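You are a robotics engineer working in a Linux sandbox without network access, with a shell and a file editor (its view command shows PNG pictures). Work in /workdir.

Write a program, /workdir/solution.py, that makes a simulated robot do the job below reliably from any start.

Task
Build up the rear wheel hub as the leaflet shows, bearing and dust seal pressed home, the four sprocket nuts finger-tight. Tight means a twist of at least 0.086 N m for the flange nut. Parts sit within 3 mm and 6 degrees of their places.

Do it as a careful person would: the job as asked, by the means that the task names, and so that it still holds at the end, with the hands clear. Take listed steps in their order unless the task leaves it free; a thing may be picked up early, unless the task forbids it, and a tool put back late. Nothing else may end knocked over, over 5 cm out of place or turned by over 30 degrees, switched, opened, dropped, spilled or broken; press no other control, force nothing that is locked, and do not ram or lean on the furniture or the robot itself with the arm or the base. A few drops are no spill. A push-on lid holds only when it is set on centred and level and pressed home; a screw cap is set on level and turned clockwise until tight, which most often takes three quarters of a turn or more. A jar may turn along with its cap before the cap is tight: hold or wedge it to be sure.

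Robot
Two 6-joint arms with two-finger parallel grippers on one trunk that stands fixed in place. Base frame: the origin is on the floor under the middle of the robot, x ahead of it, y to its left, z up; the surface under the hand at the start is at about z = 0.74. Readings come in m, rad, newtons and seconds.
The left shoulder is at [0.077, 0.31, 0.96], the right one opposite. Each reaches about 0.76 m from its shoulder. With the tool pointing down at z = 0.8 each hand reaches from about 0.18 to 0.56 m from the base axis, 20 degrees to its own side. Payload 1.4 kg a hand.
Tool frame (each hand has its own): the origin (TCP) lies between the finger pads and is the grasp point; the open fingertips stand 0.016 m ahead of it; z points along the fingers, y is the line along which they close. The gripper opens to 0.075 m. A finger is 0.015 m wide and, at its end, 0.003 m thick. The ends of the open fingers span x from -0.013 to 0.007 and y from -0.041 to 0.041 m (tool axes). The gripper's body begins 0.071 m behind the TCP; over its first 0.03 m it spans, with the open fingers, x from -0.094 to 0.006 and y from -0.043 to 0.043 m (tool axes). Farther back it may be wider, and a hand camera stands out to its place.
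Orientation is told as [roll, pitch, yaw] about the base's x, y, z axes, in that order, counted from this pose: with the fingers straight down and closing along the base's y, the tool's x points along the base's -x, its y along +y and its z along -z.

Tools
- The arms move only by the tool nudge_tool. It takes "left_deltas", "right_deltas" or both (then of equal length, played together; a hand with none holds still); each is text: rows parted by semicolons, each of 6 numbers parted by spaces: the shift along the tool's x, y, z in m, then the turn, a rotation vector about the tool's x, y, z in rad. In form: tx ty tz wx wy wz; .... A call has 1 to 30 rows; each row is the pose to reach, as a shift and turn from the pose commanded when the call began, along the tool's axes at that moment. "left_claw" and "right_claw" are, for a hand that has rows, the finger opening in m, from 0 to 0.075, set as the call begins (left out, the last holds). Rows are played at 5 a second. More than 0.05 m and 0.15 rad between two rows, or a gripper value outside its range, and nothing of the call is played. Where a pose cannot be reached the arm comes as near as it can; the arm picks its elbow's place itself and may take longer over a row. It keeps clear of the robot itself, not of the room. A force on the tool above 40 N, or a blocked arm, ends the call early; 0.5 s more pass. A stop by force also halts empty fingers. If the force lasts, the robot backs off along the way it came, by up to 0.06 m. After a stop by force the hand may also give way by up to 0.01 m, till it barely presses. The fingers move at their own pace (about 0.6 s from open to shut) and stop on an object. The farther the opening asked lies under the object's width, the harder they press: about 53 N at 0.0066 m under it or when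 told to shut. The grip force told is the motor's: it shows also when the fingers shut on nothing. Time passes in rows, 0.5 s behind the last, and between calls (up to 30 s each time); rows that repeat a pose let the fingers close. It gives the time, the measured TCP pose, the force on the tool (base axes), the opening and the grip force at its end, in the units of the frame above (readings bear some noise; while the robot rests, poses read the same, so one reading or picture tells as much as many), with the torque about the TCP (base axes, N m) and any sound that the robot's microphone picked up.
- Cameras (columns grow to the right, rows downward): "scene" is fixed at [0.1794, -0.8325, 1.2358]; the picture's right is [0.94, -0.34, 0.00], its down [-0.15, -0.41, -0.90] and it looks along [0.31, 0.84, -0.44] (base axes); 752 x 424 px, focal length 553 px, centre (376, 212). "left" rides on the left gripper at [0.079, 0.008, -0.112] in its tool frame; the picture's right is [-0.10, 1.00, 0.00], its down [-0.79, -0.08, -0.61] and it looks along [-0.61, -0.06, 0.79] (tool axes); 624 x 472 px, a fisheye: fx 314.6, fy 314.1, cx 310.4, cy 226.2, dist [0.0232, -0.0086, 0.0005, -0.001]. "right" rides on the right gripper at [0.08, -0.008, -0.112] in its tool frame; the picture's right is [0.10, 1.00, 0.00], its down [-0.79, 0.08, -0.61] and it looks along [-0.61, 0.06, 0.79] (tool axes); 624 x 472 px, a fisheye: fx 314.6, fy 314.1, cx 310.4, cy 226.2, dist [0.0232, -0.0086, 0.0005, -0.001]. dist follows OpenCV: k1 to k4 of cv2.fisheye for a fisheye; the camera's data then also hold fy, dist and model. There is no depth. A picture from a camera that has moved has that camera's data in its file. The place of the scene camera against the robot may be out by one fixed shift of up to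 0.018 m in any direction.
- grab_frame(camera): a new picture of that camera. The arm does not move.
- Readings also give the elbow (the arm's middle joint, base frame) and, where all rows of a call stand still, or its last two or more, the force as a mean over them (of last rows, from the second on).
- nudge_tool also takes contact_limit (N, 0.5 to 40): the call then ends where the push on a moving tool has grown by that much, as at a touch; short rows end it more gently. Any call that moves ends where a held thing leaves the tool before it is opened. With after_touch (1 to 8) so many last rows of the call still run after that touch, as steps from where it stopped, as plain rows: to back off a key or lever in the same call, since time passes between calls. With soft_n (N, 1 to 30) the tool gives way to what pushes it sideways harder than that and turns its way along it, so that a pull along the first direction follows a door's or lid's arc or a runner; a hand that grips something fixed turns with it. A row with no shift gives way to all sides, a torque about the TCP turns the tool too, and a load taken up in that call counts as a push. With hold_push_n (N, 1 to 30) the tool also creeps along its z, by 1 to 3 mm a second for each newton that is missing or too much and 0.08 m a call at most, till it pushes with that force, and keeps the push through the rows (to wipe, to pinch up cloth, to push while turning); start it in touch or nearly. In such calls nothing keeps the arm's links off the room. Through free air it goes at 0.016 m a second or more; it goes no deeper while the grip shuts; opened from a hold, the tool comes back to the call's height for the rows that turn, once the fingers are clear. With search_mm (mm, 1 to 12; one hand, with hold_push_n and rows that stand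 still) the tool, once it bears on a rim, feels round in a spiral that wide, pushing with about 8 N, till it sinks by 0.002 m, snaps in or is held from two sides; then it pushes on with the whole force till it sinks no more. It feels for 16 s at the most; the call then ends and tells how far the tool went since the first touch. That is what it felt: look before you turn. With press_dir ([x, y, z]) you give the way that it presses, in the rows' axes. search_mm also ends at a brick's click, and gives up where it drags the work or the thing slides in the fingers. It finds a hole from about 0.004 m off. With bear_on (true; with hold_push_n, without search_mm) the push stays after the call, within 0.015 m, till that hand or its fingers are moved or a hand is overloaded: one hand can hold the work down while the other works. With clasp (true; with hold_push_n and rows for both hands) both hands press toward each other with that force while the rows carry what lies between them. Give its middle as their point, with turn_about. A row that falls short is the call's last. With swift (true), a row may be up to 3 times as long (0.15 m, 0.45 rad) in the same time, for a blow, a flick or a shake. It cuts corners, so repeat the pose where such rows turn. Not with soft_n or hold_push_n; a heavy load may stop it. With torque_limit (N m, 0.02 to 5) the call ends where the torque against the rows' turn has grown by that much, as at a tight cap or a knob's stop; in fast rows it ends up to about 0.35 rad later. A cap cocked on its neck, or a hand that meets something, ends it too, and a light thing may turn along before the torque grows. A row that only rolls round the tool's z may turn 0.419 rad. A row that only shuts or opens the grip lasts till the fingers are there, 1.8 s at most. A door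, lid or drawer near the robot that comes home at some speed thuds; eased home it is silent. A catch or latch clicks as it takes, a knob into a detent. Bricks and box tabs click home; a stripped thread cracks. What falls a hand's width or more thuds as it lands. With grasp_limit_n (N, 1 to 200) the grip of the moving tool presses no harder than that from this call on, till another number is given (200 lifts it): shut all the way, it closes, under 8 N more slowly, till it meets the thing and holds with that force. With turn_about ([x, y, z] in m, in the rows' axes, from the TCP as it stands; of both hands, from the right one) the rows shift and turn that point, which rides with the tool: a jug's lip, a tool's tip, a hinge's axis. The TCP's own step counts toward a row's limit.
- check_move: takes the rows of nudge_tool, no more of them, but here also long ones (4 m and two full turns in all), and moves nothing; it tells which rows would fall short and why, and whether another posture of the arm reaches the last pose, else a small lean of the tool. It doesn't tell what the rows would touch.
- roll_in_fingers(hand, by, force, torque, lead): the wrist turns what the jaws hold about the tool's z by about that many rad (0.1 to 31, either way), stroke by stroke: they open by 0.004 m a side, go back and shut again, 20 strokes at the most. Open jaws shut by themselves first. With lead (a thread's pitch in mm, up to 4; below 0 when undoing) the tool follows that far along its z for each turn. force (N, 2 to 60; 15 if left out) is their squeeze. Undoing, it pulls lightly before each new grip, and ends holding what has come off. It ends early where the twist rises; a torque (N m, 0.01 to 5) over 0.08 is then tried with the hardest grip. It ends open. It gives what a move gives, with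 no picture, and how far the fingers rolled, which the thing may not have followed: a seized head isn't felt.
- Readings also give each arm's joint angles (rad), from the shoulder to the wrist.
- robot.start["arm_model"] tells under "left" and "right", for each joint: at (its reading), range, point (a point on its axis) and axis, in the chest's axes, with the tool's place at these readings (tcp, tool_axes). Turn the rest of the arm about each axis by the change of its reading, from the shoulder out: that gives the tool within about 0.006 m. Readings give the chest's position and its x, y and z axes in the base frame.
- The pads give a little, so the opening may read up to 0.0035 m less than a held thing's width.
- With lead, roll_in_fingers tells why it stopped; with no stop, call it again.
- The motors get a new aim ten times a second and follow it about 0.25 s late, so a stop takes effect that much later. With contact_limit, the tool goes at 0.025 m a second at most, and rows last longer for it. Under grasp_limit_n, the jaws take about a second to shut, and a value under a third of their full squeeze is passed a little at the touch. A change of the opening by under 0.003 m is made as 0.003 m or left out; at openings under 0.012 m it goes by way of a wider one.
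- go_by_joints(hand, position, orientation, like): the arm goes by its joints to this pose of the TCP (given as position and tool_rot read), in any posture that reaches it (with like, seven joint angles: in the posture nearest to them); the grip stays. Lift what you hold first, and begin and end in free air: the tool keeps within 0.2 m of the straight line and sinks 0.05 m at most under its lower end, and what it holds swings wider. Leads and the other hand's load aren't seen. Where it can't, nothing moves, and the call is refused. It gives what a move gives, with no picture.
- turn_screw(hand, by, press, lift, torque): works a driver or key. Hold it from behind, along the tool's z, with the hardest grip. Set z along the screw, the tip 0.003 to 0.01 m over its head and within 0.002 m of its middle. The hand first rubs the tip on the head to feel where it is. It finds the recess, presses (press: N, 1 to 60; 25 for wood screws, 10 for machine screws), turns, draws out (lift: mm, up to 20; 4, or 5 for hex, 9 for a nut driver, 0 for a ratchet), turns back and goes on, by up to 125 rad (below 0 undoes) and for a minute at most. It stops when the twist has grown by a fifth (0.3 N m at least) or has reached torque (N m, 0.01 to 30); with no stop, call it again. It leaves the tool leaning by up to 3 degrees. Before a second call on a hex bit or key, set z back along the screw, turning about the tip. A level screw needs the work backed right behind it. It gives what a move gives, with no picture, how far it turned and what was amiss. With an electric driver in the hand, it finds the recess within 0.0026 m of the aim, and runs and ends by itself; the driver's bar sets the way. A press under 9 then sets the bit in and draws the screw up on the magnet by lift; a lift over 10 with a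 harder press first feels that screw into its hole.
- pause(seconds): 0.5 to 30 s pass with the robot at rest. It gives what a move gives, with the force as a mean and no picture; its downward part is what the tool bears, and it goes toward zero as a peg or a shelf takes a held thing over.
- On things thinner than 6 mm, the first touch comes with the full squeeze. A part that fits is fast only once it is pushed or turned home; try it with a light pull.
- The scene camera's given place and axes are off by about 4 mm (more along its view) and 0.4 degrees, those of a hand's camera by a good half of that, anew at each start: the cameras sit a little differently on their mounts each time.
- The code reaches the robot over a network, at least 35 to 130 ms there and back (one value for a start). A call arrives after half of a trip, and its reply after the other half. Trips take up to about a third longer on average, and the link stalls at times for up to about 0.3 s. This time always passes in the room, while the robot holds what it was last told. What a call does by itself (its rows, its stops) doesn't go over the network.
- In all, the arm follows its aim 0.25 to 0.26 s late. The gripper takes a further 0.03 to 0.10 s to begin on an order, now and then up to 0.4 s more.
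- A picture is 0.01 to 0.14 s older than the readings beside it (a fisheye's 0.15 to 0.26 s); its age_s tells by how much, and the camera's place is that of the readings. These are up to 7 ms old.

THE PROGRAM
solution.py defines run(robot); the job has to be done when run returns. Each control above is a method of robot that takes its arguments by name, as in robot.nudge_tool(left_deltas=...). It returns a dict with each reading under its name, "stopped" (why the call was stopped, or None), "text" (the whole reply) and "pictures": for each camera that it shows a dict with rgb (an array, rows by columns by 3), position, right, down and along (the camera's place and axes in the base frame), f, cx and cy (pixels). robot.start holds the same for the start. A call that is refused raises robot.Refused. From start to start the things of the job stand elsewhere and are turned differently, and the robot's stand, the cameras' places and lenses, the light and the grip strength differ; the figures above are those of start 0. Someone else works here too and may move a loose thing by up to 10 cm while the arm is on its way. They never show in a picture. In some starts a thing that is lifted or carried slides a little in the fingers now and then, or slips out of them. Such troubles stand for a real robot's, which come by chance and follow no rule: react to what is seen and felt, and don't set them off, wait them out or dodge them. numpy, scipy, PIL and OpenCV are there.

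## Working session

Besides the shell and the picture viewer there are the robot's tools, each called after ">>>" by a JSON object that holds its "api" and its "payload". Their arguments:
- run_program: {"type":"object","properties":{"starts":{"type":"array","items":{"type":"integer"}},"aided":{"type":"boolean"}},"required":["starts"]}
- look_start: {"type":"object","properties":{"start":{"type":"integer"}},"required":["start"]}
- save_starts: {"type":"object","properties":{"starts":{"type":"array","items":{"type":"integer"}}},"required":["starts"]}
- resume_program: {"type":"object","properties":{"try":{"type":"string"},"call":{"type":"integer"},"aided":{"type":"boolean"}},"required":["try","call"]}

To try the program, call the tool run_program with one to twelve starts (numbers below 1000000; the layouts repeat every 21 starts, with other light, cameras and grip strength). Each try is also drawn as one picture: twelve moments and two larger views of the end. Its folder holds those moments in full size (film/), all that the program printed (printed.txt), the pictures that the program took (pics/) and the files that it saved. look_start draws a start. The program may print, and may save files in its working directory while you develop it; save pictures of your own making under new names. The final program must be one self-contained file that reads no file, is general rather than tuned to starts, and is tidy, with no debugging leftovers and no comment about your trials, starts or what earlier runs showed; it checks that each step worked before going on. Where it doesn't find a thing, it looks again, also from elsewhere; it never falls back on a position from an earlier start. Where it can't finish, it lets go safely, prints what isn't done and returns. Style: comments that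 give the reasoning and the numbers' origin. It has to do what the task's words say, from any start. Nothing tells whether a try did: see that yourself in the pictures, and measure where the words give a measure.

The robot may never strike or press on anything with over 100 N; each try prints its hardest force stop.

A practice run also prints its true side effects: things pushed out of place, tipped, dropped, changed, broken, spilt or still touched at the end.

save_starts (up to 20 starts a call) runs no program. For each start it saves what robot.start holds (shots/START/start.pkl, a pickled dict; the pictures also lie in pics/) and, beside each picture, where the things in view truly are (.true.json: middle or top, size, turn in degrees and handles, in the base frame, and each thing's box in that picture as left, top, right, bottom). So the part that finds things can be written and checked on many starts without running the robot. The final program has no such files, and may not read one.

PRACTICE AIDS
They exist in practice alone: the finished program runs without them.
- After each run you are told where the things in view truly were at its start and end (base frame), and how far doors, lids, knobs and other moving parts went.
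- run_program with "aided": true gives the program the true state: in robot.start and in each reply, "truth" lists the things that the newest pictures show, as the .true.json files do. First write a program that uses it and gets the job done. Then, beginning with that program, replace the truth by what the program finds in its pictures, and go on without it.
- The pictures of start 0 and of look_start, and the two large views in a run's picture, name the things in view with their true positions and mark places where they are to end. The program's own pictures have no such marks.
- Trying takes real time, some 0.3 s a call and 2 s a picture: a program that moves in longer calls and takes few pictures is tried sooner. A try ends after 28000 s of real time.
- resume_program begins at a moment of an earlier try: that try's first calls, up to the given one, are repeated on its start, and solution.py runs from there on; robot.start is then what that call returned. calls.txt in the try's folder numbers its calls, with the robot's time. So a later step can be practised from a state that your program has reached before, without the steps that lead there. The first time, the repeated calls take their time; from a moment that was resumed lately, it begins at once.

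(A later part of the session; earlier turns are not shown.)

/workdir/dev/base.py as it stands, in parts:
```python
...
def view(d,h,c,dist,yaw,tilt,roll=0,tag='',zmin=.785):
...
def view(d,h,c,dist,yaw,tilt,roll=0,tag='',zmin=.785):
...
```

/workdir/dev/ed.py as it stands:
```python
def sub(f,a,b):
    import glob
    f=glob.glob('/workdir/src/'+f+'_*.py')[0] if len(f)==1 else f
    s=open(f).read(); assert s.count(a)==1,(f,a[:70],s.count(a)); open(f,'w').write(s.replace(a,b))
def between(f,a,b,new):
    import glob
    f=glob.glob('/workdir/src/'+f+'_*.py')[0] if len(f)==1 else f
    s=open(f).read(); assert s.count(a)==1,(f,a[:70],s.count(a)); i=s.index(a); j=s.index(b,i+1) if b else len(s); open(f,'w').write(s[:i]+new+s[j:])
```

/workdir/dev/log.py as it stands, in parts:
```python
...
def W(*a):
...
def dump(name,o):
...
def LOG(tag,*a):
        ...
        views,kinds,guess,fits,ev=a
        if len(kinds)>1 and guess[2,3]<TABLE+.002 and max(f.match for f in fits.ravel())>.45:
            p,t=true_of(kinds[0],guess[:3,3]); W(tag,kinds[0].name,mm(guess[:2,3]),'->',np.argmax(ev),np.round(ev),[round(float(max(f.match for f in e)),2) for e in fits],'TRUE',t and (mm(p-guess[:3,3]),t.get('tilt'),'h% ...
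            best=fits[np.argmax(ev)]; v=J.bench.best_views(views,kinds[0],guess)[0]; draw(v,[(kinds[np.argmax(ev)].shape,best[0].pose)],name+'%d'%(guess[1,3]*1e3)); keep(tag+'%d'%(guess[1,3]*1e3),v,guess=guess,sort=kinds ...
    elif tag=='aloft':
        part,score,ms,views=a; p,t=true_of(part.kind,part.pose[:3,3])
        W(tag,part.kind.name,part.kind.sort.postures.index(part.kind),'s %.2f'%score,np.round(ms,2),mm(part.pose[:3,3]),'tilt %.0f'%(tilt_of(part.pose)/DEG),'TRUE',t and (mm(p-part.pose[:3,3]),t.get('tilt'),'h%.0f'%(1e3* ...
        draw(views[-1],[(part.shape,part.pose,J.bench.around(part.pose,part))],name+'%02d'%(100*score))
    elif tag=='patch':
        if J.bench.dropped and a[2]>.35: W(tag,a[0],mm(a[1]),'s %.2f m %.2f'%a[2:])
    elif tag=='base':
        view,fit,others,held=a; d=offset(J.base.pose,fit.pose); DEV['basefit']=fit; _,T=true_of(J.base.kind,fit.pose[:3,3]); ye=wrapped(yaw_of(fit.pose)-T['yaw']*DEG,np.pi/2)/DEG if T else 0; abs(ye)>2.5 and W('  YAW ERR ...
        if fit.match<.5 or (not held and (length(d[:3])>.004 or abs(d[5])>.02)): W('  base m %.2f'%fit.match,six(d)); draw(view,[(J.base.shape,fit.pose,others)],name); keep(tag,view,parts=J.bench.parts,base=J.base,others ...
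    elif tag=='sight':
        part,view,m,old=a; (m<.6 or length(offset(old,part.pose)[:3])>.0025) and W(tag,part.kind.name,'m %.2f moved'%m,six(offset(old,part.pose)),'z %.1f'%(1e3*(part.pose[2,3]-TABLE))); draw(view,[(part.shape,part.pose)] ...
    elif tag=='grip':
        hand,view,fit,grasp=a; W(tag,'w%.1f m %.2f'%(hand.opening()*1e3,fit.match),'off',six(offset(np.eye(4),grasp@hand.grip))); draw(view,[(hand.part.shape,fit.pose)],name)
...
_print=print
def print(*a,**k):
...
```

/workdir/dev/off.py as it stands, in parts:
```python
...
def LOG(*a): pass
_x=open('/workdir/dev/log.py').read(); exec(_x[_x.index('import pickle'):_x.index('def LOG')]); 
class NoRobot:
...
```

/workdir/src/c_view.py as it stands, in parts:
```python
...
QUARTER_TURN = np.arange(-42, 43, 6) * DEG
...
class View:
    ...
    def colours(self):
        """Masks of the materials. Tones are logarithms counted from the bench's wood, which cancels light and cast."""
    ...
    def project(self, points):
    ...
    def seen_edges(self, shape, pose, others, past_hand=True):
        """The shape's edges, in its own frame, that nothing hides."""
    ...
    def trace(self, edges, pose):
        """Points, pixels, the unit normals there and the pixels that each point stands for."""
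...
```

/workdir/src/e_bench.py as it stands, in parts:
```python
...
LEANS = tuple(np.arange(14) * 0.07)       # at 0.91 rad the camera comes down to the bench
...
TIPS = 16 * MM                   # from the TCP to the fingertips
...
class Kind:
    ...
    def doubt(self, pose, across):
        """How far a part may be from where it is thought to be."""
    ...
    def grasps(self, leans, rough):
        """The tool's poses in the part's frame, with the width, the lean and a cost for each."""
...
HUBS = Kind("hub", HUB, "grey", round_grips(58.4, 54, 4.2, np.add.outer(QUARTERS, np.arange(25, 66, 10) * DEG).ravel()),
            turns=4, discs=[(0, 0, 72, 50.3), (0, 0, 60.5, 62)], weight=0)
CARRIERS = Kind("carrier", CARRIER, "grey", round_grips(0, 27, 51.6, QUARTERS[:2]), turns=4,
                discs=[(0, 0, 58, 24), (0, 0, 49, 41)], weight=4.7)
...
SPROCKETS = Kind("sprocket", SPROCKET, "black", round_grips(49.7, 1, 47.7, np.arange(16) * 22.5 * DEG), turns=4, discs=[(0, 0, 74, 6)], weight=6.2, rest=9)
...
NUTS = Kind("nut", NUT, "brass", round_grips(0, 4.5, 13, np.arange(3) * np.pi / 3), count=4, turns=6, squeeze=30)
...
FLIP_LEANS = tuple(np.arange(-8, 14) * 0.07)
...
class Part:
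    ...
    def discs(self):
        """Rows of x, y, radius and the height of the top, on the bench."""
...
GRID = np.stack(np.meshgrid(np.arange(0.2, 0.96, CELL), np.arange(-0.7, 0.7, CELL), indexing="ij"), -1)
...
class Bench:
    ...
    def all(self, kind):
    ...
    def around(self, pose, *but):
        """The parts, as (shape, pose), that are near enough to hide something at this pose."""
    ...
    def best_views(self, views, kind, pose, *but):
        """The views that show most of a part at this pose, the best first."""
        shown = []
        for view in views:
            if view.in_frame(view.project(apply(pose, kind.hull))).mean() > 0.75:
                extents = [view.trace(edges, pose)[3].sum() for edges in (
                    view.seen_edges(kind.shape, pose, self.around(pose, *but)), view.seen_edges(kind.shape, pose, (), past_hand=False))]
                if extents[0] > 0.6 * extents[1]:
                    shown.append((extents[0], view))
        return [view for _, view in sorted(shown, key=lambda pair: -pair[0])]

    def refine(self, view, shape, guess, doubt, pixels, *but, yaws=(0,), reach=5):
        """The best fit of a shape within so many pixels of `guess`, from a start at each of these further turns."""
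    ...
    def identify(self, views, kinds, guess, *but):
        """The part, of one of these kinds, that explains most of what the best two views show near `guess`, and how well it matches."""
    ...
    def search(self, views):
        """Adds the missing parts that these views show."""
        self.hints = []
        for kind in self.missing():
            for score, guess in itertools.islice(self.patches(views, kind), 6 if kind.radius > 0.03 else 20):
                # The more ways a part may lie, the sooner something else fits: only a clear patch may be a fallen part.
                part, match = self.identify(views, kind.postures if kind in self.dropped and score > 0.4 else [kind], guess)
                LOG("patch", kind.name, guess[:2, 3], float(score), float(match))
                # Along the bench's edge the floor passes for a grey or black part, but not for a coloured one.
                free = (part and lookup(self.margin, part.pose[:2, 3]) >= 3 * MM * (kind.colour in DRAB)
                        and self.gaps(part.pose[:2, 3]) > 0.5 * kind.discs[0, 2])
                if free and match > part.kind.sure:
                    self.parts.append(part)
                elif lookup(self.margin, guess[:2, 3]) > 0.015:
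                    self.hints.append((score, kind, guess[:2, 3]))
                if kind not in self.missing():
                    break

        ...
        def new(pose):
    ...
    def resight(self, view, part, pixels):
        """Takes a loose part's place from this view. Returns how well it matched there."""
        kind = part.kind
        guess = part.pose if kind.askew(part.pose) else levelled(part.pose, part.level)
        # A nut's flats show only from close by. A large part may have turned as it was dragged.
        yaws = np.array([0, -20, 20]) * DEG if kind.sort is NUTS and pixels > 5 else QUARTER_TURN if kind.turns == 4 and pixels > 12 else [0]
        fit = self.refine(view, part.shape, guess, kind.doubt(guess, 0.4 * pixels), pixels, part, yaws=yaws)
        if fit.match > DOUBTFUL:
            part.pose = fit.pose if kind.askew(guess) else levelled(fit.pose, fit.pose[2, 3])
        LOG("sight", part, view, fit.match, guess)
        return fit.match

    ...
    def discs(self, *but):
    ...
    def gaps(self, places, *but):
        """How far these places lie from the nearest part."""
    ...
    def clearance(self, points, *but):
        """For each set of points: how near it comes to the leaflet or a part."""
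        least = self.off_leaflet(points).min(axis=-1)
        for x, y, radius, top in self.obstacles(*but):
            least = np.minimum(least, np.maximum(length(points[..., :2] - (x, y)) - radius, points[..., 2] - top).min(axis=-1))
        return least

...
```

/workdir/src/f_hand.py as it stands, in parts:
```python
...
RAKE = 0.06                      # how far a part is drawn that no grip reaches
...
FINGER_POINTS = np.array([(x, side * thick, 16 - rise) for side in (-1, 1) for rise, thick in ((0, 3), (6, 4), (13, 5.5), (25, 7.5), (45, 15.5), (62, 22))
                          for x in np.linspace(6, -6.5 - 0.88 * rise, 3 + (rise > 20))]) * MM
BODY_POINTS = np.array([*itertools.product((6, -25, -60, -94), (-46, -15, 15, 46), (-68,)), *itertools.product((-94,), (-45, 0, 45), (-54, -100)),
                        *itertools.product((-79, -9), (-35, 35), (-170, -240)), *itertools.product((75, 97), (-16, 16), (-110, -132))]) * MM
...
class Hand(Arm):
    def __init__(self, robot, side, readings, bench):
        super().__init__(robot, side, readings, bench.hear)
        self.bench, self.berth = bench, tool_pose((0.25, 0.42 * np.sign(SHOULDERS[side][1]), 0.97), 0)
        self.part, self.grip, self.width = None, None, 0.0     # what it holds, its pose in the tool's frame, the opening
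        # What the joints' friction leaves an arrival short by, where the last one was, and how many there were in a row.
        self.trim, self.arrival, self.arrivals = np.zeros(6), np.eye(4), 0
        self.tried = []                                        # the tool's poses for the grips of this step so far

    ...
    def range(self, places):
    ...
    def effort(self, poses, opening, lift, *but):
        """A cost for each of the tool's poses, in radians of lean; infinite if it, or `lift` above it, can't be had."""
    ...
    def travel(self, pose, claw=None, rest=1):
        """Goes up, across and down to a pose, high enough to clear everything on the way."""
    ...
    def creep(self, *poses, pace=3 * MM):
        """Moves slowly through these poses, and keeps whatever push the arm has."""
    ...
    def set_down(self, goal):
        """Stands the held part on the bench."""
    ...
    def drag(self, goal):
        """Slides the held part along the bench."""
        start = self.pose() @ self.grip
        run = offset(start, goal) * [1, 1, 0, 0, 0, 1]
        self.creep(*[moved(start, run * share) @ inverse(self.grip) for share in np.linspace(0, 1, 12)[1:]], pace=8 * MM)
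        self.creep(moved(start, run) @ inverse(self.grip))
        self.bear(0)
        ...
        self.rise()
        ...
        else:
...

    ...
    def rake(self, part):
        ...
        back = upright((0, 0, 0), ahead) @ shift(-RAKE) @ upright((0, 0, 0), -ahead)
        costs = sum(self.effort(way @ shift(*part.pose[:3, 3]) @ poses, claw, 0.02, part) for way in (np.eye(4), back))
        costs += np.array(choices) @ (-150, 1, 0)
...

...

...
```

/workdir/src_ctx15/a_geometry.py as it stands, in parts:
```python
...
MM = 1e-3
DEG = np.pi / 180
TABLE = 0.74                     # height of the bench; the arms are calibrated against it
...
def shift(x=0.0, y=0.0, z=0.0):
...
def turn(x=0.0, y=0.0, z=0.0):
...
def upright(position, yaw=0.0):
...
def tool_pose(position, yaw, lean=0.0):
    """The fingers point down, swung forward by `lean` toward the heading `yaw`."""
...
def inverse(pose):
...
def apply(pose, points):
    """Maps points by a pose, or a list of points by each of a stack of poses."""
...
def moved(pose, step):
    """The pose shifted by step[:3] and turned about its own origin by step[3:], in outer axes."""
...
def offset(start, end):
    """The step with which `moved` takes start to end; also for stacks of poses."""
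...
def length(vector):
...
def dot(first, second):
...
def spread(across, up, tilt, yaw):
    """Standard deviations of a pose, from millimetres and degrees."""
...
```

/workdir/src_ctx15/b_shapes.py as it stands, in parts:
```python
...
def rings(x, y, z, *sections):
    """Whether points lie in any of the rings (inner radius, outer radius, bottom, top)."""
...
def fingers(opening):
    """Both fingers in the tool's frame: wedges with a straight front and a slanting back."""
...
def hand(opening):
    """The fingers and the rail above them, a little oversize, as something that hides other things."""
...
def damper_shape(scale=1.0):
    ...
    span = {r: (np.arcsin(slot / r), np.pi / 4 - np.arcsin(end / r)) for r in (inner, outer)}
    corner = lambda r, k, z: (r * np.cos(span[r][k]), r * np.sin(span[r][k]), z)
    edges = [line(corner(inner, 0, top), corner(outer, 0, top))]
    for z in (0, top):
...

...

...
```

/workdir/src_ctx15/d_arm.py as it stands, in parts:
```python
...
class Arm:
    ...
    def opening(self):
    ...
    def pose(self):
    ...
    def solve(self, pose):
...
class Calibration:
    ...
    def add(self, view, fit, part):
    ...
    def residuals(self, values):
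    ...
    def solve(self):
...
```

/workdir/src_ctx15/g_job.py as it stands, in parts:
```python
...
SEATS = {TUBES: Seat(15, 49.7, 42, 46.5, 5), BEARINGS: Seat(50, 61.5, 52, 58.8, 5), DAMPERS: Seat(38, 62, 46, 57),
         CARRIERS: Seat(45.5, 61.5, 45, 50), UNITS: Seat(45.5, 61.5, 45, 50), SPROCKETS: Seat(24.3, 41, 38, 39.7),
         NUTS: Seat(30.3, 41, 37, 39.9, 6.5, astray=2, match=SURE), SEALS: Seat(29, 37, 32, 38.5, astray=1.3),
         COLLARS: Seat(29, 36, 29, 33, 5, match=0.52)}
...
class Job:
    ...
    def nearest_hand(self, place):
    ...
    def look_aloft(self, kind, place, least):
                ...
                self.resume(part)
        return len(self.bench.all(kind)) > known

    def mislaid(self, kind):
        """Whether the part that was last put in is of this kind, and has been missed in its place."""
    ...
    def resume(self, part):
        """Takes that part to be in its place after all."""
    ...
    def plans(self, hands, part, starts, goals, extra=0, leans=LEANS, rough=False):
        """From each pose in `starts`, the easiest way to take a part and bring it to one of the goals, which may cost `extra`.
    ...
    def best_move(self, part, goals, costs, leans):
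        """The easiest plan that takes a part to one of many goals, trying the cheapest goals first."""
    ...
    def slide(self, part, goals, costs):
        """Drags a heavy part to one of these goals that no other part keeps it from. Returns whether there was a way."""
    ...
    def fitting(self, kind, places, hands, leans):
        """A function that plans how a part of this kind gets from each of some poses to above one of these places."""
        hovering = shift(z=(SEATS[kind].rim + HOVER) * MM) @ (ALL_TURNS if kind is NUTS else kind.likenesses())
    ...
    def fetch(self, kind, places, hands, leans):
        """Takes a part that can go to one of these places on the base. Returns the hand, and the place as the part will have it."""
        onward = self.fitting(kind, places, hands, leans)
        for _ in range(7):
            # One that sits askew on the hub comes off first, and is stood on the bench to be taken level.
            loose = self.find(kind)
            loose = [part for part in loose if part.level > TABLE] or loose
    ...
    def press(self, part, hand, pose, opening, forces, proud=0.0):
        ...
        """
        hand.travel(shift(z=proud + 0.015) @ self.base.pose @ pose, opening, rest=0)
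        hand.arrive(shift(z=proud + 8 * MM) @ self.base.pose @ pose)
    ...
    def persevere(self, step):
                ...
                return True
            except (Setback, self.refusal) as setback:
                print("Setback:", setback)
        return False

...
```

```bash
cd /workdir; cat > /tmp/e1.py <<'E'
exec(open('/workdir/dev/ed.py').read())
sub('g','''            except (Setback, self.refusal) as setback:
                print("Setback:", setback)
        return False''','''            except (Setback, self.refusal, ValueError) as setback:
                # A misleading picture can leave nothing to choose from, or nothing to solve: that is a setback too.
                LOG("error", setback)
                print("Setback:", setback)
        return False''')
sub('/workdir/dev/log.py','''    elif tag=='patch':''','''    elif tag=='error':
        if isinstance(a[0],ValueError): W('VALUEERROR',traceback.format_exc()[-900:]); _print('VALUEERROR',traceback.format_exc()[-400:])
    elif tag=='patch':''')
E
python /tmp/e1.py; cat src/*.py | grep -v '^ *LOG(' | awk '{n=length($0); if(n>120)a++; if(n>130)b++; if(n>140)c++; if(n>150)d++} END{print NR,a,b,c,d}'; python -c "import pyflakes" ; python -c "import pycodestyle"; python -c "import pylint"; python --version
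```

```text
2167 121 55 19 6
Python 3.13.15Traceback (most recent call last):
  File "<string>", line 1, in <module>
    import pyflakes
ModuleNotFoundError: No module named 'pyflakes'
Traceback (most recent call last):
  File "<string>", line 1, in <module>
    import pycodestyle
ModuleNotFoundError: No module named 'pycodestyle'
Traceback (most recent call last):
  File "<string>", line 1, in <module>
    import pylint
ModuleNotFoundError: No module named 'pylint'
```

```bash
cd /workdir; cat > dev/wrap.py <<'E'
import tokenize,io,glob,ast,sys
LIM=120
def wrap(text):
    left=[]
    while True:
        lines=text.split('\n'); toks=list(tokenize.generate_tokens(io.StringIO(text).readline))
        todo=[i for i,l in enumerate(lines) if len(l)>LIM and not l.lstrip().startswith('LOG(') and l not in left]
        if not todo: return text,left
        i=todo[0]; l=lines[i]; stack=[]; c=[]; prev=None; lam=0
        for t in toks:
            if t.start[0]>i+1: break
            if t.start[0]==i+1 and stack and prev is not None and prev.end[0]==i+1 and t.type not in(tokenize.COMMENT,tokenize.NL,tokenize.FSTRING_MIDDLE,tokenize.FSTRING_END):
                binary=prev.string not in '([{,=*+-/@:' or prev.string in ')]}'
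                pr={'for':0,'if':.6,'else':.8,'or':1.2,'and':1.3,'+':2,'-':2.1,'|':2,'*':3,'/':3,'@':3,'<':2,'>':2}.get(t.string) if binary else None
                if prev.string==',' and t.string not in ')]': pr=1
                if pr is not None:
                    a,b=l[:t.start[1]].rstrip(),' '*stack[-1]+l[t.start[1]:]
                    if len(a)<=LIM and len(b)<=LIM and len(a)>stack[-1]+4: c.append((len(stack)*2.5+pr+(len(b.strip())<14)*1.2+stack[-1]/60-len(a)/400,a,b))
            if t.string in('(','[','{') and t.type==tokenize.OP: stack.append(t.end[1])
            elif t.string in(')',']','}') and t.type==tokenize.OP: stack.pop()
            prev=t
        if not c: left.append(l); continue
        s,a,b=min(c)
        if s>7.6: left.append(l); continue
        lines[i:i+1]=[a,b]; text='\n'.join(lines); print(a+'\n'+b)
for f in sorted(glob.glob('/workdir/src/[a-z]_*.py')):
    t=open(f).read(); n,left=wrap(t); assert ast.dump(ast.parse(t))==ast.dump(ast.parse(n))
    for l in left: print('LEFT',f[13],l,file=sys.stderr)
    if len(sys.argv)>1: open(f,'w').write(n)
E
python dev/wrap.py >/tmp/wr.txt 2>/tmp/left.txt; wc -l /tmp/wr.txt; cat /tmp/left.txt
```

```text
158 /tmp/wr.txt
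LEFT c         """The best fit of the hub or the carrier within so many pixels of a guess that is poor in range, tilt and turn."""
LEFT e     """A sort of part. It looks alike in `turns` places round its axis (0: in all), and `discs` (x, y, radius, top) cover it."""
LEFT e         self.gripped, self.leans = shape, LEANS          # how it looks in the fingers, and how far they may lean to lift it
LEFT e         """Adds a way to lie. Let go after any of the rotations `flips` (in degrees, the best first), it lies nearer to upright."""
LEFT e         """Where a part comes to rest that is let down at this pose: it tilts as long as that brings its middle clearly lower."""
LEFT e         # How far each cell lies inside the bench's free top. Until that is seen, it is taken to be what both hands reach.
LEFT e         """A push fit snaps as it takes and pops as it lets go. It is the bearing that pops; it may snap back by itself."""
LEFT e         """For each cell at height z: how many views show it in this colour, and how many show it free of known parts."""
LEFT e                 cv2.fillConvexPoly(unexplained, cv2.convexHull(np.int32(np.round(view.project(apply(part.pose, part.kind.hull))))), 0)
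LEFT e                     view.seen_edges(kind.shape, pose, self.around(pose, *but)), view.seen_edges(kind.shape, pose, (), past_hand=False))]
LEFT e         """The part, of one of these kinds, that explains most of what the best two views show near `guess`, and how well it matches."""
LEFT e         """Adds and returns a part that lies or leans on others near a place, if the views agree and match by at least so much."""
LEFT e         yaws = np.array([0, -20, 20]) * DEG if kind.sort is NUTS and pixels > 5 else QUARTER_TURN if kind.turns == 4 and pixels > 12 else [0]
LEFT e         """From afar a small part is easily seen to lie in the wrong way. Returns whether this close view has put that right."""
LEFT e             if length(part.pose[:2, 3] - view.tool[:2, 3]) < 0.1 + part.kind.radius and self.best_views([view], part.kind, part.pose, part):
LEFT f         self.part, self.grip, self.width = None, None, 0.0     # what it holds, its pose in the tool's frame, the opening
LEFT f         # What the joints' friction leaves an arrival short by, where the last one was, and how many there were in a row.
LEFT f         """Opens or shuts the fingers. The jolt of it can read as a force that stops the call; then a second one follows."""
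LEFT f         run = joints - self.solve(moved(pose, np.r_[axes @ (-drop * abs(pose[:2, 2] @ axes[:2, 0]), 0, drop), axes @ (2 * DEG, 0, 0)]))
LEFT f         """Looks at a point from the first of these distances that can be had, swung round it as near to `swing` as can be."""
LEFT f             # One picture tells little of a small part's range and tilt, so these are let be unless it has clearly shifted.
LEFT f         """Lets go of the held part just over the bench, to fall as it will, and draws the fingers back along themselves."""
LEFT f         """Draws a part from beyond any grip. Rolled on its side, the open hand lies almost flat, with its lower finger on the part's top."""
LEFT f         poses = np.array([upright((0, 0, 0), ahead) @ tool_pose((out, 0, part.shape.height), -0.24 * side, lean) @ turn(z=side * np.pi / 2)
LEFT g         """Looks from two sides for a part that has fallen among or onto others near this place. Returns whether there is one."""
LEFT g         """A place where one hand reaches all studs upright and the other as much as can be, with few parts in the way."""
LEFT g         main = self.nearest_hand(np.mean([part.pose[:2, 3] for part in self.bench.parts if part.kind in (HUBS, NUTS, CARRIERS, SPROCKETS)], axis=0))
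LEFT g         """From each pose in `starts`, the easiest way to take a part and bring it to one of the goals, which may cost `extra`.
LEFT g         """Drags a heavy part to one of these goals that no other part keeps it from. Returns whether there was a way."""
LEFT g         """Looks at the base from above this pose of the tool in its frame. The two arms see it some millimetres apart."""
LEFT g         return lambda part, starts: self.plans(hands, part, starts, np.concatenate([self.base.pose @ place @ hovering for place in places]), leans=leans)
LEFT g         """Takes a part that can go to one of these places on the base. Returns the hand, and the place as the part will have it."""
LEFT g         """Lets the held part down from one height over its place to another, and has it bear lightly on what it meets."""
LEFT g         """A picture gives a small part's direction well and its range poorly. Resting it on the rim, whose height is known, mends that."""
LEFT g         """The height of the part that was last put in, seen from above this pose of the tool; if need be from other sides."""
LEFT g         """The hand and the pose of its tool, in the base's frame, that set the fingertips most upright on this point of it."""
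LEFT g         """Presses with the tool at this pose on the base, harder and harder until the part snaps. Returns how far above it the tool stays.
LEFT g                 # Black in a dark pocket shows its height poorly, and it often hangs on a rib: it is pushed down and felt for.
LEFT g         # A stroke is centred on the middle of the wrist's roll. There the arm reaches least far, and may need a little lean.
LEFT g             # The roll joint gives 0.1 rad per N m and has 0.1 N m of friction: a lag of 0.033 rad is a twist of over 0.2 N m.
LEFT g         """A jolt through the carrier can pop the bearing. Rocking the carrier under pressure mostly works it home again.
LEFT g                 hand.set_down(goals[(costs + hand.effort(goals @ inverse(hand.grip), hand.width + 0.01, 0.02)).argmin()])
```

```bash
cat /tmp/wr.txt | sed 's/^ \{20,\}/~ /;s/^ *//' 
```

```text
return np.asarray(points) @ np.swapaxes(pose[..., :3, :3], -1,
~ -2) + (pose[:3, 3] if pose.ndim == 2 else pose[..., None, :3, 3])
edges += [arc(inner, z, *span[inner]), arc(outer, z, *span[outer]),
line(corner(inner, 1, z), corner(outer, 1, z))]
return rings(x, y, z, (inner, outer, 0, top)) & ((x - abs(y)) / np.sqrt(2) > end
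~ + 0.3) & ((abs(y) > slot + 0.3) | (z < 2))
red, blue, light = np.moveaxis(tone - np.median(tone[warmth >= 0.75 * np.percentile(warmth, 85)], axis=0), -1,
~ 0)
return cv2.resize(cv2.dilate(np.uint8(blind), np.ones((3, 3))), (columns, rows),
~ interpolation=cv2.INTER_NEAREST) == 0
return cv2.remap(np.uint8(self.colours[colour]), np.float32(self.project(points))[None], None,
~ cv2.INTER_NEAREST).mean()
slopes = np.stack([((self.project(points + 1e-5 * axis) - pixels) * normals).sum(1) for axis in np.eye(3)],
~ 1) / 1e-5
score = score + size * (field[v:v + 2 * radius + 1, u:u + 2 * radius + 1]
~ * complex(normal[0], -normal[1]) ** 2).real
slopes = [self.project(self.eye + ray + 1e-5 * np.cross(axis, ray)) - self.project(self.eye + ray)
for axis in np.eye(3)]
axes = (Rotation.from_euler("ZYX", np.stack([swing, wrist, side], -1))
* Rotation.from_rotvec(roll[..., None] * UP)).as_matrix()
return errors[:6] + np.stack([none, errors[6] * (1.5 * upper + elbow), errors[7] * elbow, errors[8] * wrist,
~ none, none], -1)
self.note(self.robot.go_by_joints(hand=self.side, position=pose[:3, 3].tolist(),
~ orientation=angles.tolist(), like=list(joints)))
return np.linalg.inv(np.linalg.cholesky(np.linalg.inv(fit.weight + np.diag(1 / spread(300, 300, 90, 90) ** 2))
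~ + np.diag(floor ** 2)))
self.sightings.append((view.arm, view.joints, view.to_camera @ fit.pose,
~ self.whitener(fit, spread(0.7, 0.7, 0.15, 0.15)), part))
fit = view.fit(shape, view.slide(shape, view.tool, 12, past_hand=False), spread(4, 4, 0.3, 0.3), reach=5,
~ past_hand=False)
self.finger_sightings.append((view.arm, view.tool, view.to_camera @ fit.pose,
~ self.whitener(fit, spread(0.1, 0.1, 0.05, 0.05))))
poses = {part: upright((x, y, TABLE), yaw)
for part, (x, y, yaw) in zip(self.landmarks, values[len(self.arms) * count:].reshape(-1, 3))}
blocks += [white @ offset(tool, tool @ mount @ seen)
~ for who, tool, seen, white in self.finger_sightings if who is arm]
miss = offset(np.array([poses[part] for part in parts]),
~ arm.true_pose(np.array(joints), errors) @ mount @ np.array(seen))
slopes = np.stack([(self.residuals(values + step) - miss).ravel() for step in 1e-6 * np.eye(len(values))],
~ 1) / 1e-6
return [(at + radius * np.cos(a), radius * np.sin(a), z, a + side * np.pi / 2, width) for a in angles
for side in (-1, 1)]
def __init__(self, name, shape, colour, grips, count=1, turns=0, discs=None, rough=(), weight=0.3,
rest=0, squeeze=200):
self.hull = np.vstack([arc(radius, z, at=(x, y))[::3, :3] * MM for x, y, radius, top in self.discs / MM
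~ for z in (0, top)])
rough = [(0, 0, grips[0][2], yaw, np.ptp(apply(turn(z=-yaw), shape.points)[:, 1]) / MM, 1.0)
for yaw in ROUND[::3]]
SPROCKETS = Kind("sprocket", SPROCKET, "black", round_grips(49.7, 1, 47.7, np.arange(16) * 22.5 * DEG), turns=4,
discs=[(0, 0, 74, 6)], weight=6.2, rest=9)
round_grips(39.3, 14, 31.5, [0], -POCKET)
+ [(*grip, 0.35) for grip in round_grips(40, 15, 30.6, (-0.41, 0.41), -POCKET)],
rough=[(x, y, 12, yaw + skew, width, 0.45)
~ for x, y, _, yaw, width in round_grips(40, 0, 31, (-0.5, -0.3, 0.3, 0.5), -POCKET)
+ [(-7.5, side * 10.3, 12, side * 67 * DEG + yaw, 58, 1.1) for side in (-1, 1)
for yaw in QUARTERS[1::2]])
TUBES.may_fall(turn(y=90 * DEG), 2, [(x, 0, 12.6, 19) for x in (-8.5, 8.5)],
[(x, 0, 3, yaw, 18.9) for x in (-6, 0) for yaw in (0, np.pi)],
COLLARS.may_fall(turn(y=90 * DEG), 2, [(0, 0, 15.5, 22.4)],
[(x, 0, 5, yaw, 22.4) for x in (0, 3) for yaw in (0, np.pi)],
NUTS.may_fall(turn(y=100 * DEG), 1, [(0, 0, 10, 17)], [(x, 0, 3, yaw, 15.5) for x in (0, 2) for yaw in (0, np.pi)],
[(0, -85, 0), (0, -70, 0)], sure=0.53)
DAMPERS.may_fall(turn(y=np.pi), 1, [(0, 17.5, 21, 22), (0, -17.5, 21, 22)],
round_grips(40, 13, 30.6, (np.pi - 0.5, np.pi + 0.5), POCKET),
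[angle * np.array([side * np.cos(0.5), -np.sin(0.5), 0]) for angle in (105, 95, 85)
for side in (-1, 1)])
~ [(0, y, TOP - 16, yaw, 22) for y in PLACES for yaw in QUARTERS[1::2]],
~ [(0, -55, 0), (0, -45, 0)], sure=0.68)
found.append(self.refine(view, kind.shape, guess, kind.doubt(guess, 8),
~ 12 + 12 * (kind.shape.height > 0.04), *but, yaws=yaws))
part, match = self.identify(views, kind.postures
~ if kind in self.dropped and score > 0.4 else [kind], guess)
return functools.reduce(np.minimum, (length(places[..., :2] - (x, y)) - radius
~ for x, y, radius, _ in self.discs(*but)), 1.0)
return np.maximum(np.maximum(right - y, y - left),
~ 0.91 * (np.polyval(foot, y) + 0.45 * (z - TABLE) - x)) - 4 * MM
least = np.minimum(least,
~ np.maximum(length(points[..., :2] - (x, y)) - radius, points[..., 2] - top).min(axis=-1))
FINGER_POINTS = np.array([(x, side * thick, 16 - rise) for side in (-1, 1)
~ for rise, thick in ((0, 3), (6, 4), (13, 5.5), (25, 7.5), (45, 15.5), (62, 22))
BODY_POINTS = np.array([*itertools.product((6, -25, -60, -94), (-46, -15, 15, 46), (-68,)),
~ *itertools.product((-94,), (-45, 0, 45), (-54, -100)),
~ *itertools.product((-79, -9), (-35, 35), (-170, -240)),
~ *itertools.product((75, 97), (-16, 16), (-110, -132))]) * MM
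points = np.vstack([FINGER_POINTS, BODY_POINTS]
~ + ([apply(self.grip, self.part.kind.hull)] if self.part else []))
tips, body = (z.min(axis=-1) - TABLE
~ for z in np.split(points[..., 2], np.cumsum([len(FINGER_POINTS), len(BODY_POINTS)]), -1)[:2])
return np.minimum(self.bench.clearance(np.concatenate([points, motor], -2), *but),
~ np.where(tips > -MM, body, tips))
cost = abs(self.solve(poses)[..., 4:]) @ (0.15, 0.05) + 1.5 * np.maximum(0.2 - slack,
~ 0) + 40 * np.maximum(12 * MM - room, 0)
return sum(np.linalg.norm((poses - pose) * (0.035, 0.035, 0.035, 1), axis=(-2, -1)) < 0.015
for pose in self.tried)
poses.append(shift(*point - apply(axes, self.given_mount[:3, 3] + distance * np.array([-0.35, 0, 0.94])))
~ @ axes)
return [pose] + [self.within_reach(shift(z=z) @ pose)
~ for z in np.linspace(0, rise, int(np.ceil(max(rise, 0) / 0.02)) + 1)[1:]]
fit = view.fit(part.kind.gripped, part.pose, spread(2, 0.7, 0.2 + 200 * part.kind.radius ** 2, 5),
~ self.bench.around(part.pose, part), reach=5)
shifted = best_fit(view.fit(kind.gripped, start, doubt * [1, 1, 1, 3, 3, 2], near, reach=7)
~ for start in starts)
self.creep(*[moved(start, run * share) @ inverse(self.grip) for share in np.linspace(0, 1, 12)[1:]],
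pace=8 * MM)
SURVEY = [(0.4, 0.45), (0.64, 0.45), (0.68, 0.16), (0.54, 0.02),
(0.4, 0.13)]     # places to look at, on each hand's side
views += [self.use(hand).look_at((x, y * np.sign(SHOULDERS[hand.side][1]), TABLE), (0.33, 0.38, 0.44))
~ for x, y in SURVEY]
poses = hand.vantages(hub.pose[:3, 3] + 0.05 * UP, np.arange(0.2, farthest + 0.01, 0.05),
~ (-1.1, -0.55, 0, 0.55, 1.1), (-0.8, 0, 0.8))
places = [place for place in [last] + hints + anywhere
~ if place is not None and all(length(place - done) > 0.04 for done in seen)]
if part and self.mislaid(kind) and length(offset(self.base.pose @ self.latest[1],
~ part.pose)[:2]) < 2.5 * MM:
gaps = [np.minimum(off_line(disc[:2], start, sites) - 0.012, length(sites - disc[:2]) - 0.02) - disc[2]
~ for disc in part.discs()]
sites, margins = GRID[::2, ::2][self.bench.margin[::2, ::2]
~ > 0.06], self.bench.margin[::2, ::2][self.bench.margin[::2, ::2] > 0.06]
costs = (200 * np.maximum(main.range(sites) - NUT_RANGE + 0.005, 0)
+ 25 * np.maximum(other.range(sites) - 0.46, 0)
room = np.minimum(self.bench.gaps(places, part),
~ off_line(places, self.base.pose[:2, 3], self.site) - HUBS.radius - 0.015) - radius
costs = 6 * np.maximum(far - 0.44,
~ 0) + 15 * np.maximum(0.05 - room, 0) + 10 * np.maximum(0.05 - edge, 0) + 0.5 * way
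return np.repeat(costs[free], len(spins)), np.array([upright((*place, TABLE)) @ spins
~ for place in places[free]]).reshape(-1, 4, 4)
but += [other for other in self.bench.parts
~ if length(other.pose[:2, 3] - part.pose[:2, 3]) < other.kind.radius + part.kind.radius]
return (hand.effort(poses, widths[picks] + GAP, 0.03, *but) + 0.4 * hand.blinded(poses, *but)
~ + 0.25 * hand.repeats(poses)
return (hand.effort(ways[:, :, None] @ grasps[picks], widths[picks] + 0.01, 0.02, *but).max(axis=1).T
~ + extra).T
picks = [index for value in set(leans)
~ for index in np.argsort(np.where(leans == value, costs, np.inf))[:few]
~ plans[start] = Plan(totals[best], hand, part, grasps[picks[best]], widths[picks[best]],
~ ways[ends[:, best].argmin(), -1])
plan, start = min(zip(self.plans(self.hands, part, starts, goals[best], costs[best], leans, rough=True),
~ starts), key=lambda pair: pair[0].cost)
plan = self.best_move(part, flipped,
~ np.add.outer(np.linspace(0, 0.5, len(part.kind.flips)), costs).ravel(), FLIP_LEANS)
costs += np.minimum([plan.cost for plan in onward(part, goals)], np.inf
~ if part.kind is SPROCKETS else 2.5) * 1.5
goals = np.array([upright((*self.site + way / length(way) * 7 * MM, TABLE), yaw_of(hub.pose) + yaw)
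~ for yaw in yaws])
riders = [part for part in fitted
if part is not base and (part.kind is not SPROCKETS or base.shape is not CROWN)]
fits = [fit] + [fit_from(upright((*fit.pose[:2, 3], base.level), yaw_of(guess) + yaw))
~ for yaw in QUARTER_TURN]
plan = min((onward(part, part.pose[None])[0]
~ for part in loose if part.kind is kind and part.level == TABLE),
hand.arrive(self.base.pose @ place @ shift(z=(seat.rim + HOVER + 2) * MM) @ inverse(hand.grip)
~ @ shift(y=seat.aside * MM))
home, part.pose = felt < 2.5 * MM, self.base.pose @ place @ shift(z=SEATS[kind].home * MM
~ + felt * (felt > 2.5 * MM))
self.seat(DAMPERS, [place for place in POCKETS
~ if all(length((self.base.pose @ place)[:2, 3] - at) > 0.02 for at in filled)])
back = [hand.solve(shift(*trim * min(2 - 2 * share, 1)) @ swept(share))
~ for share in np.r_[np.linspace(1, 0, 17)[1:], 0]]
```

```bash
cd /workdir; cp -r src src_prewrap; cat > /tmp/e2.py <<'E'
exec(open('/workdir/dev/ed.py').read())
import glob
def line(f,key,new):
    """replace the one physical line containing key"""
    p=glob.glob('/workdir/src/'+f+'_*.py')[0]; L=open(p).read().split('\n'); ix=[i for i,l in enumerate(L) if key in l]; assert len(ix)==1,(key,len(ix))
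    ind=L[ix[0]][:len(L[ix[0]])-len(L[ix[0]].lstrip())]
    L[ix[0]]='\n'.join(ind+n if n else '' for n in new.split('\n')); open(p,'w').write('\n'.join(L))
line('a','return np.asarray(points) @','''origin = pose[:3, 3] if pose.ndim == 2 else pose[..., None, :3, 3]
return np.asarray(points) @ np.swapaxes(pose[..., :3, :3], -1, -2) + origin''')
line('b','return rings(x, y, z, (inner, outer, 0, top)) & ((x','''between_ends, off_slot = (x - abs(y)) / np.sqrt(2) > end + 0.3, (abs(y) > slot + 0.3) | (z < 2)
return rings(x, y, z, (inner, outer, 0, top)) & between_ends & off_slot''')
sub('b','''    corner = lambda r, k, z: (r * np.cos(span[r][k]), r * np.sin(span[r][k]), z)
''','''
    def corner(radius, which, z):
        return radius * np.cos(span[radius][which]), radius * np.sin(span[radius][which]), z

''')
sub('b','''& between_ends & off_slot
''','''& between_ends & off_slot

''')
line('c','red, blue, light = np.moveaxis(tone','''wood = np.median(tone[warmth >= 0.75 * np.percentile(warmth, 85)], axis=0)
red, blue, light = np.moveaxis(tone - wood, -1, 0)''')
line('c','return cv2.resize(cv2.dilate','''blind = cv2.dilate(np.uint8(blind), np.ones((3, 3)))
return cv2.resize(blind, (columns, rows), interpolation=cv2.INTER_NEAREST) == 0''')
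line('c','return cv2.remap(np.uint8(self.colours','''pixels = np.float32(self.project(points))[None]
return cv2.remap(np.uint8(self.colours[colour]), pixels, None, cv2.INTER_NEAREST).mean()''')
line('c','slopes = np.stack([((self.project','''slopes = np.stack([dot(self.project(points + 1e-5 * axis) - pixels, normals) for axis in np.eye(3)], 1)
slopes /= 1e-5''')
line('c','score = score + size','''window = field[v:v + 2 * radius + 1, u:u + 2 * radius + 1]
score = score + size * (window * complex(normal[0], -normal[1]) ** 2).real''')
line('c','"""The best fit of the hub or','"""The best fit of hub or carrier within so many pixels of a guess that is poor in range, tilt and turn."""')
line('d','return errors[:6] + np.stack','''sag = [none, errors[6] * (1.5 * upper + elbow), errors[7] * elbow, errors[8] * wrist, none, none]
return errors[:6] + np.stack(sag, -1)''')
line('d','return np.linalg.inv(np.linalg.cholesky','''scatter = np.linalg.inv(fit.weight + np.diag(1 / spread(300, 300, 90, 90) ** 2)) + np.diag(floor ** 2)
return np.linalg.inv(np.linalg.cholesky(scatter))''')
line('d','fit = view.fit(shape, view.slide(shape, view.tool','''guess = view.slide(shape, view.tool, 12, past_hand=False)
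fit = view.fit(shape, guess, spread(4, 4, 0.3, 0.3), reach=5, past_hand=False)''')
line('d','slopes = np.stack([(self.residuals','''steps = 1e-6 * np.eye(len(values))
slopes = np.stack([(self.residuals(values + step) - miss).ravel() for step in steps], 1) / 1e-6''')
line('e','"""A sort of part.','''"""A sort of part.

It looks alike in `turns` places round its axis (0: in all), and `discs` (x, y, radius, top) cover it. Its `weight`
and the `squeeze` that it bears are in newtons; it lies `rest` millimetres over the bench.
"""''')
line('e','self.gripped, self.leans = shape','''# How it looks in the fingers, and how far they may lean to lift it.
self.gripped, self.leans = shape, LEANS''')
line('e','"""Adds a way to lie.','"""Adds a way to lie. Let go after one of the rotations `flips` (degrees, best first), it is nearer upright."""')
line('e','"""Where a part comes to rest','"""Where a part comes to rest that is let down at this pose: it tilts as long as that lowers its middle."""')
line('e','# How far each cell lies','# How far each cell lies inside the bench\'s free top; until that is seen, inside what both hands reach.')
line('e','"""A push fit snaps','"""A push fit snaps as it takes and pops as it lets go. It is the bearing that pops; it may snap back."""')
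line('e','"""For each cell at height','"""For each cell at height z: how many views show it in this colour, and how many free of known parts."""')
line('e','cv2.fillConvexPoly(unexplained','''corners = np.int32(np.round(view.project(apply(part.pose, part.kind.hull))))
cv2.fillConvexPoly(unexplained, cv2.convexHull(corners), 0)''')
between('e','                extents = [view.trace','        return [view for _, view in sorted','''                free = view.seen_edges(kind.shape, pose, self.around(pose, *but))
                whole = view.seen_edges(kind.shape, pose, (), past_hand=False)
                extents = [view.trace(edges, pose)[3].sum() for edges in (free, whole)]
                if extents[0] > 0.6 * extents[1]:
                    shown.append((extents[0], view))
''')
line('e','"""The part, of one of these kinds','"""The part, of one of these kinds, that best explains two views near `guess`, and how well it matches."""')
line('e','"""Adds and returns a part','"""Adds and returns a part that lies or leans on others near a place, if it matches by at least so much."""')
between('e','        # A nut\'s flats show only','        fit = self.refine(view, part.shape, guess, kind.doubt(guess, 0.4','''        yaws = [0]
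        if kind.sort is NUTS and pixels > 5:
            yaws = np.array([0, -20, 20]) * DEG      # its flats show only from close by
        elif kind.turns == 4 and pixels > 12:
            yaws = QUARTER_TURN                      # a large part may have turned as it was dragged
''')
line('e','"""From afar a small part','"""From afar a small part may seem to lie in another way. Returns whether this close view puts that right."""')
line('e','if length(part.pose[:2, 3] - view.tool[:2, 3])','''near = length(part.pose[:2, 3] - view.tool[:2, 3]) < 0.1 + part.kind.radius
if near and self.best_views([view], part.kind, part.pose, part):''')
line('e','part, match = self.identify(views, kind.postures if','''postures = kind.postures if kind in self.dropped and score > 0.4 else [kind]
part, match = self.identify(views, postures, guess)''')
line('e','found.append(self.refine(view','''pixels = 24 if kind.shape.height > 0.04 else 12
found.append(self.refine(view, kind.shape, guess, kind.doubt(guess, 8), pixels, *but, yaws=yaws))''')
line('e','return functools.reduce','''gaps = (length(places[..., :2] - (x, y)) - radius for x, y, radius, _ in self.discs(*but))
return functools.reduce(np.minimum, gaps, 1.0)''')
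line('e','return np.maximum(np.maximum(right','''beside, before = np.maximum(right - y, y - left), 0.91 * (np.polyval(foot, y) + 0.45 * (z - TABLE) - x)
return np.maximum(beside, before) - 4 * MM''')
line('e','least = np.minimum(least, np.maximum','''gaps = np.maximum(length(points[..., :2] - (x, y)) - radius, points[..., 2] - top)
least = np.minimum(least, gaps.min(axis=-1))''')
line('f','self.part, self.grip, self.width = None','''# What it holds, the pose of that in the tool's frame, and the opening.
self.part, self.grip, self.width = None, None, 0.0''')
line('f',"# What the joints' friction leaves","# What friction leaves an arrival short by, where the last one was, and how many there were in a row.")
line('f','self.tried = []  ','self.tried = []              # the tool\'s poses for the grips of this step so far')
line('f','"""Opens or shuts the fingers.','"""Opens or shuts the fingers. Their jolt can read as a force that stops the call; then a second follows."""')
line('f','run = joints - self.solve(moved','''run_up = np.r_[axes @ (-drop * abs(pose[:2, 2] @ axes[:2, 0]), 0, drop), axes @ (2 * DEG, 0, 0)]
run = joints - self.solve(moved(pose, run_up))''')
line('f','"""Looks at a point from the first','"""Looks at a point from the first of these distances that can be had, swung round it by about `swing`."""')
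line('f','# One picture tells little',"# A picture tells little of a small part's range and tilt: they are let be unless it has clearly shifted.")
line('f','"""Lets go of the held part just','"""Lets go of the held part just over the bench, to fall as it will, and draws the fingers back."""')
line('f','"""Draws a part from beyond','''"""Draws a part from beyond any grip. Returns whether there was a way.

Rolled on its side, the open hand lies almost flat, with its lower finger on the part's top.
"""''')
between('f','        poses = np.array([upright((0, 0, 0), ahead) @ tool_pose((out','        costs = sum(self.effort(way','''        poses = np.array([turn(z=ahead) @ tool_pose((out, 0, part.shape.height), -0.24 * side, lean)
                          @ turn(z=side * np.pi / 2) @ shift(y=side * (claw / 2 + 3 * MM), z=-TIPS)
                          for out, lean, side in choices])
        back = turn(z=ahead) @ shift(-RAKE) @ turn(z=-ahead)
''')
line('f','cost = abs(self.solve(poses)','''cost = (abs(self.solve(poses)[..., 4:]) @ (0.15, 0.05)
        + 1.5 * np.maximum(0.2 - slack, 0) + 40 * np.maximum(12 * MM - room, 0))''')
line('f','poses.append(shift(*point','''sighted = self.given_mount[:3, 3] + distance * np.array([-0.35, 0, 0.94])
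poses.append(shift(*point - apply(axes, sighted)) @ axes)''')
line('f','tips, body = (z.min','''heights = np.split(points[..., 2] - TABLE, np.cumsum([len(FINGER_POINTS), len(BODY_POINTS)]), -1)
tips, body = heights[0].min(axis=-1), heights[1].min(axis=-1)''')
line('f','self.creep(*[moved(start, run * share)','''way = [moved(start, run * share) @ inverse(self.grip) for share in np.linspace(0, 1, 12)[1:]]
self.creep(*way, pace=8 * MM)''')
line('f','self.creep(moved(start, run) @','self.creep(way[-1])')
line('g','SURVEY = [','''# Places to look at, on each hand's side.
SURVEY = [(0.4, 0.45), (0.64, 0.45), (0.68, 0.16), (0.54, 0.02), (0.4, 0.13)]''')
line('g','"""Looks from two sides','"""Looks from two sides for a part that has fallen onto others near this place. Returns whether it is there."""')
between('g','            if part and self.mislaid(kind) and length','        return len(self.bench.all(kind)) > known','''            if part and self.mislaid(kind):
                if length(offset(self.base.pose @ self.latest[1], part.pose)[:2]) < 2.5 * MM:
                    self.resume(part)
''')
line('g','"""A place where one hand','"""A place where one hand reaches all studs upright and the other as many as can be, with little in the way."""')
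line('g','main = self.nearest_hand(np.mean','''awkward = [part.pose[:2, 3] for part in self.bench.parts if part.kind in (HUBS, NUTS, CARRIERS, SPROCKETS)]
main = self.nearest_hand(np.mean(awkward, axis=0))''')
line('g','sites, margins = GRID','''inside = self.bench.margin[::2, ::2] > 0.06
sites, margins = GRID[::2, ::2][inside], self.bench.margin[::2, ::2][inside]''')
line('g','costs = 6 * np.maximum(far','''costs = (6 * np.maximum(far - 0.44, 0) + 15 * np.maximum(0.05 - room, 0) + 10 * np.maximum(0.05 - edge, 0)
         + 0.5 * way)''')
line('g','return np.repeat(costs[free]','''poses = np.array([upright((*place, TABLE)) @ spins for place in places[free]]).reshape(-1, 4, 4)
return np.repeat(costs[free], len(spins)), poses''')
line('g','"""From each pose in `starts`','"""From each pose in `starts`, the easiest way to bring a part to one of the goals, which may cost `extra`.')
line('g','return (hand.effort(ways[:, :, None]','''efforts = hand.effort(ways[:, :, None] @ grasps[picks], widths[picks] + 0.01, 0.02, *but)
return (efforts.max(axis=1).T + extra).T''')
line('g','plan, start = min(zip(','''plans = self.plans(self.hands, part, starts, goals[best], costs[best], leans, rough=True)
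plan, start = min(zip(plans, starts), key=lambda pair: pair[0].cost)''')
line('g','plan = self.best_move(part, flipped','''prices = np.add.outer(np.linspace(0, 0.5, len(part.kind.flips)), costs).ravel()
plan = self.best_move(part, flipped, prices, FLIP_LEANS)''')
line('g','costs += np.minimum([plan.cost','''dearest = np.inf if part.kind is SPROCKETS else 2.5
costs += 1.5 * np.minimum([plan.cost for plan in onward(part, goals)], dearest)''')
line('g','"""Drags a heavy part','"""Drags a heavy part to one of these goals that no other part keeps it from. Returns whether it could."""')
line('g','"""Looks at the base from above','"""Looks at the base from above this pose of the tool on it. The two arms see it some millimetres apart."""')
line('g','"""A function that plans','"""A function that plans how a part of this kind gets from each of some poses to above one of these places."""')
line('g','return lambda part, starts','''goals = np.concatenate([self.base.pose @ place @ hovering for place in places])
return lambda part, starts: self.plans(hands, part, starts, goals, leans=leans)''')
line('g','onward = self.fitting(kind, places','#DEL')
sub('g','''        #DEL
        for _ in range(7):
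''','''        for _ in range(7):
            onward = self.fitting(kind, places, hands, leans)
''')
line('g','"""Takes a part that can go','"""Takes a part for one of these places on the base. Returns the hand, and the place as the part has it."""')
line('g','"""Lets the held part down from one','"""Lets the held part down from one height over its place to another, bearing lightly on what it meets."""')
line('g','"""A picture gives a small part\'s direction','"""A picture gives a small part\'s range poorly. Resting it on the rim, whose height is known, mends that."""')
line('g','"""The height of the part that was','"""The height of the part last put in, seen from above this pose of the tool; if need be from other sides."""')
line('g','"""The hand and the pose of its','"""The hand, and its pose in the base\'s frame, that set the fingertips most upright on this point of it."""')
between('g','        """Presses with the tool at this pose','        hand.travel(shift(z=proud','''        """Presses with the tool at this pose on the base, harder and harder until the part snaps.

        The part may stand higher than that by `proud`. Returns how far above the pose the tool stays.
        """
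''')
line('g','# Black in a dark pocket','# Black in a dark pocket shows its height poorly, and it often hangs on a rib: it is pushed and felt for.')
line('g','home, part.pose = felt','''home = felt < 2.5 * MM
part.pose = self.base.pose @ place @ shift(z=SEATS[kind].home * MM + (0 if home else felt))''')
line('g','# A stroke is centred',"# A stroke is centred on the middle of the wrist's roll. There the arm reaches least far, and may have to lean.")
line('g','# The roll joint gives','''# The roll joint gives 0.1 rad per N m and has 0.1 N m of friction, so a lag of 0.033 rad is a twist of over
# 0.2 N m: more than twice what the job asks for.''')
line('g','"""A jolt through the carrier','"""A jolt through the carrier can pop the bearing. Rocking the carrier under pressure mostly works it home.')
line('g','hand.set_down(goals[(costs','''costs += hand.effort(goals @ inverse(hand.grip), hand.width + 0.01, 0.02)
hand.set_down(goals[costs.argmin()])''')
E
python /tmp/e2.py && python dev/wrap.py go >/tmp/wr.txt; wc -l /tmp/wr.txt; grep -n "def fetch" -A22 src/g_job.py
```

```text
98 /tmp/wr.txt
425:    def fetch(self, kind, places, hands, leans):
426-        """Takes a part for one of these places on the base. Returns the hand, and the place as the part has it."""
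427-        for _ in range(7):
428-            onward = self.fitting(kind, places, hands, leans)
429-            # One that sits askew on the hub comes off first, and is stood on the bench to be taken level.
430-            loose = self.find(kind)
431-            loose = [part for part in loose if part.level > TABLE] or loose
432-            plan = min((onward(part, part.pose[None])[0]
433-                        for part in loose if part.kind is kind and part.level == TABLE),
434-                       key=lambda plan: plan.cost, default=None)
435-            if plan and plan.cost < 1.0:
436-                LOG("fetch", plan)
437-                goal = inverse(self.base.pose) @ plan.goal
438-                self.visit(plan.hand, goal @ plan.grasp, SHUT)
439-                plan.hand.take(plan.part, plan.grasp, plan.width)
440-                return plan.hand, goal @ shift(z=-(SEATS[kind].rim + HOVER) * MM)
441-            self.set_aside(min(loose, key=lambda part: length(part.pose[:2, 3] - self.site)), onward)
442-        raise Setback(f"no way to bring the {kind.name}")
443-
444-    def gauge(self, hand, place, pixels=5, view=None):
445-        """From one view: the held part's shift and turn from its place."""
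446-        view = view or hand.look()
447-        held = hand.see_held(view, *self.bench.around(self.base.pose))LEFT g                 # Black in a dark pocket shows its height poorly, and it often hangs on a rib: it is pushed and felt for.
```

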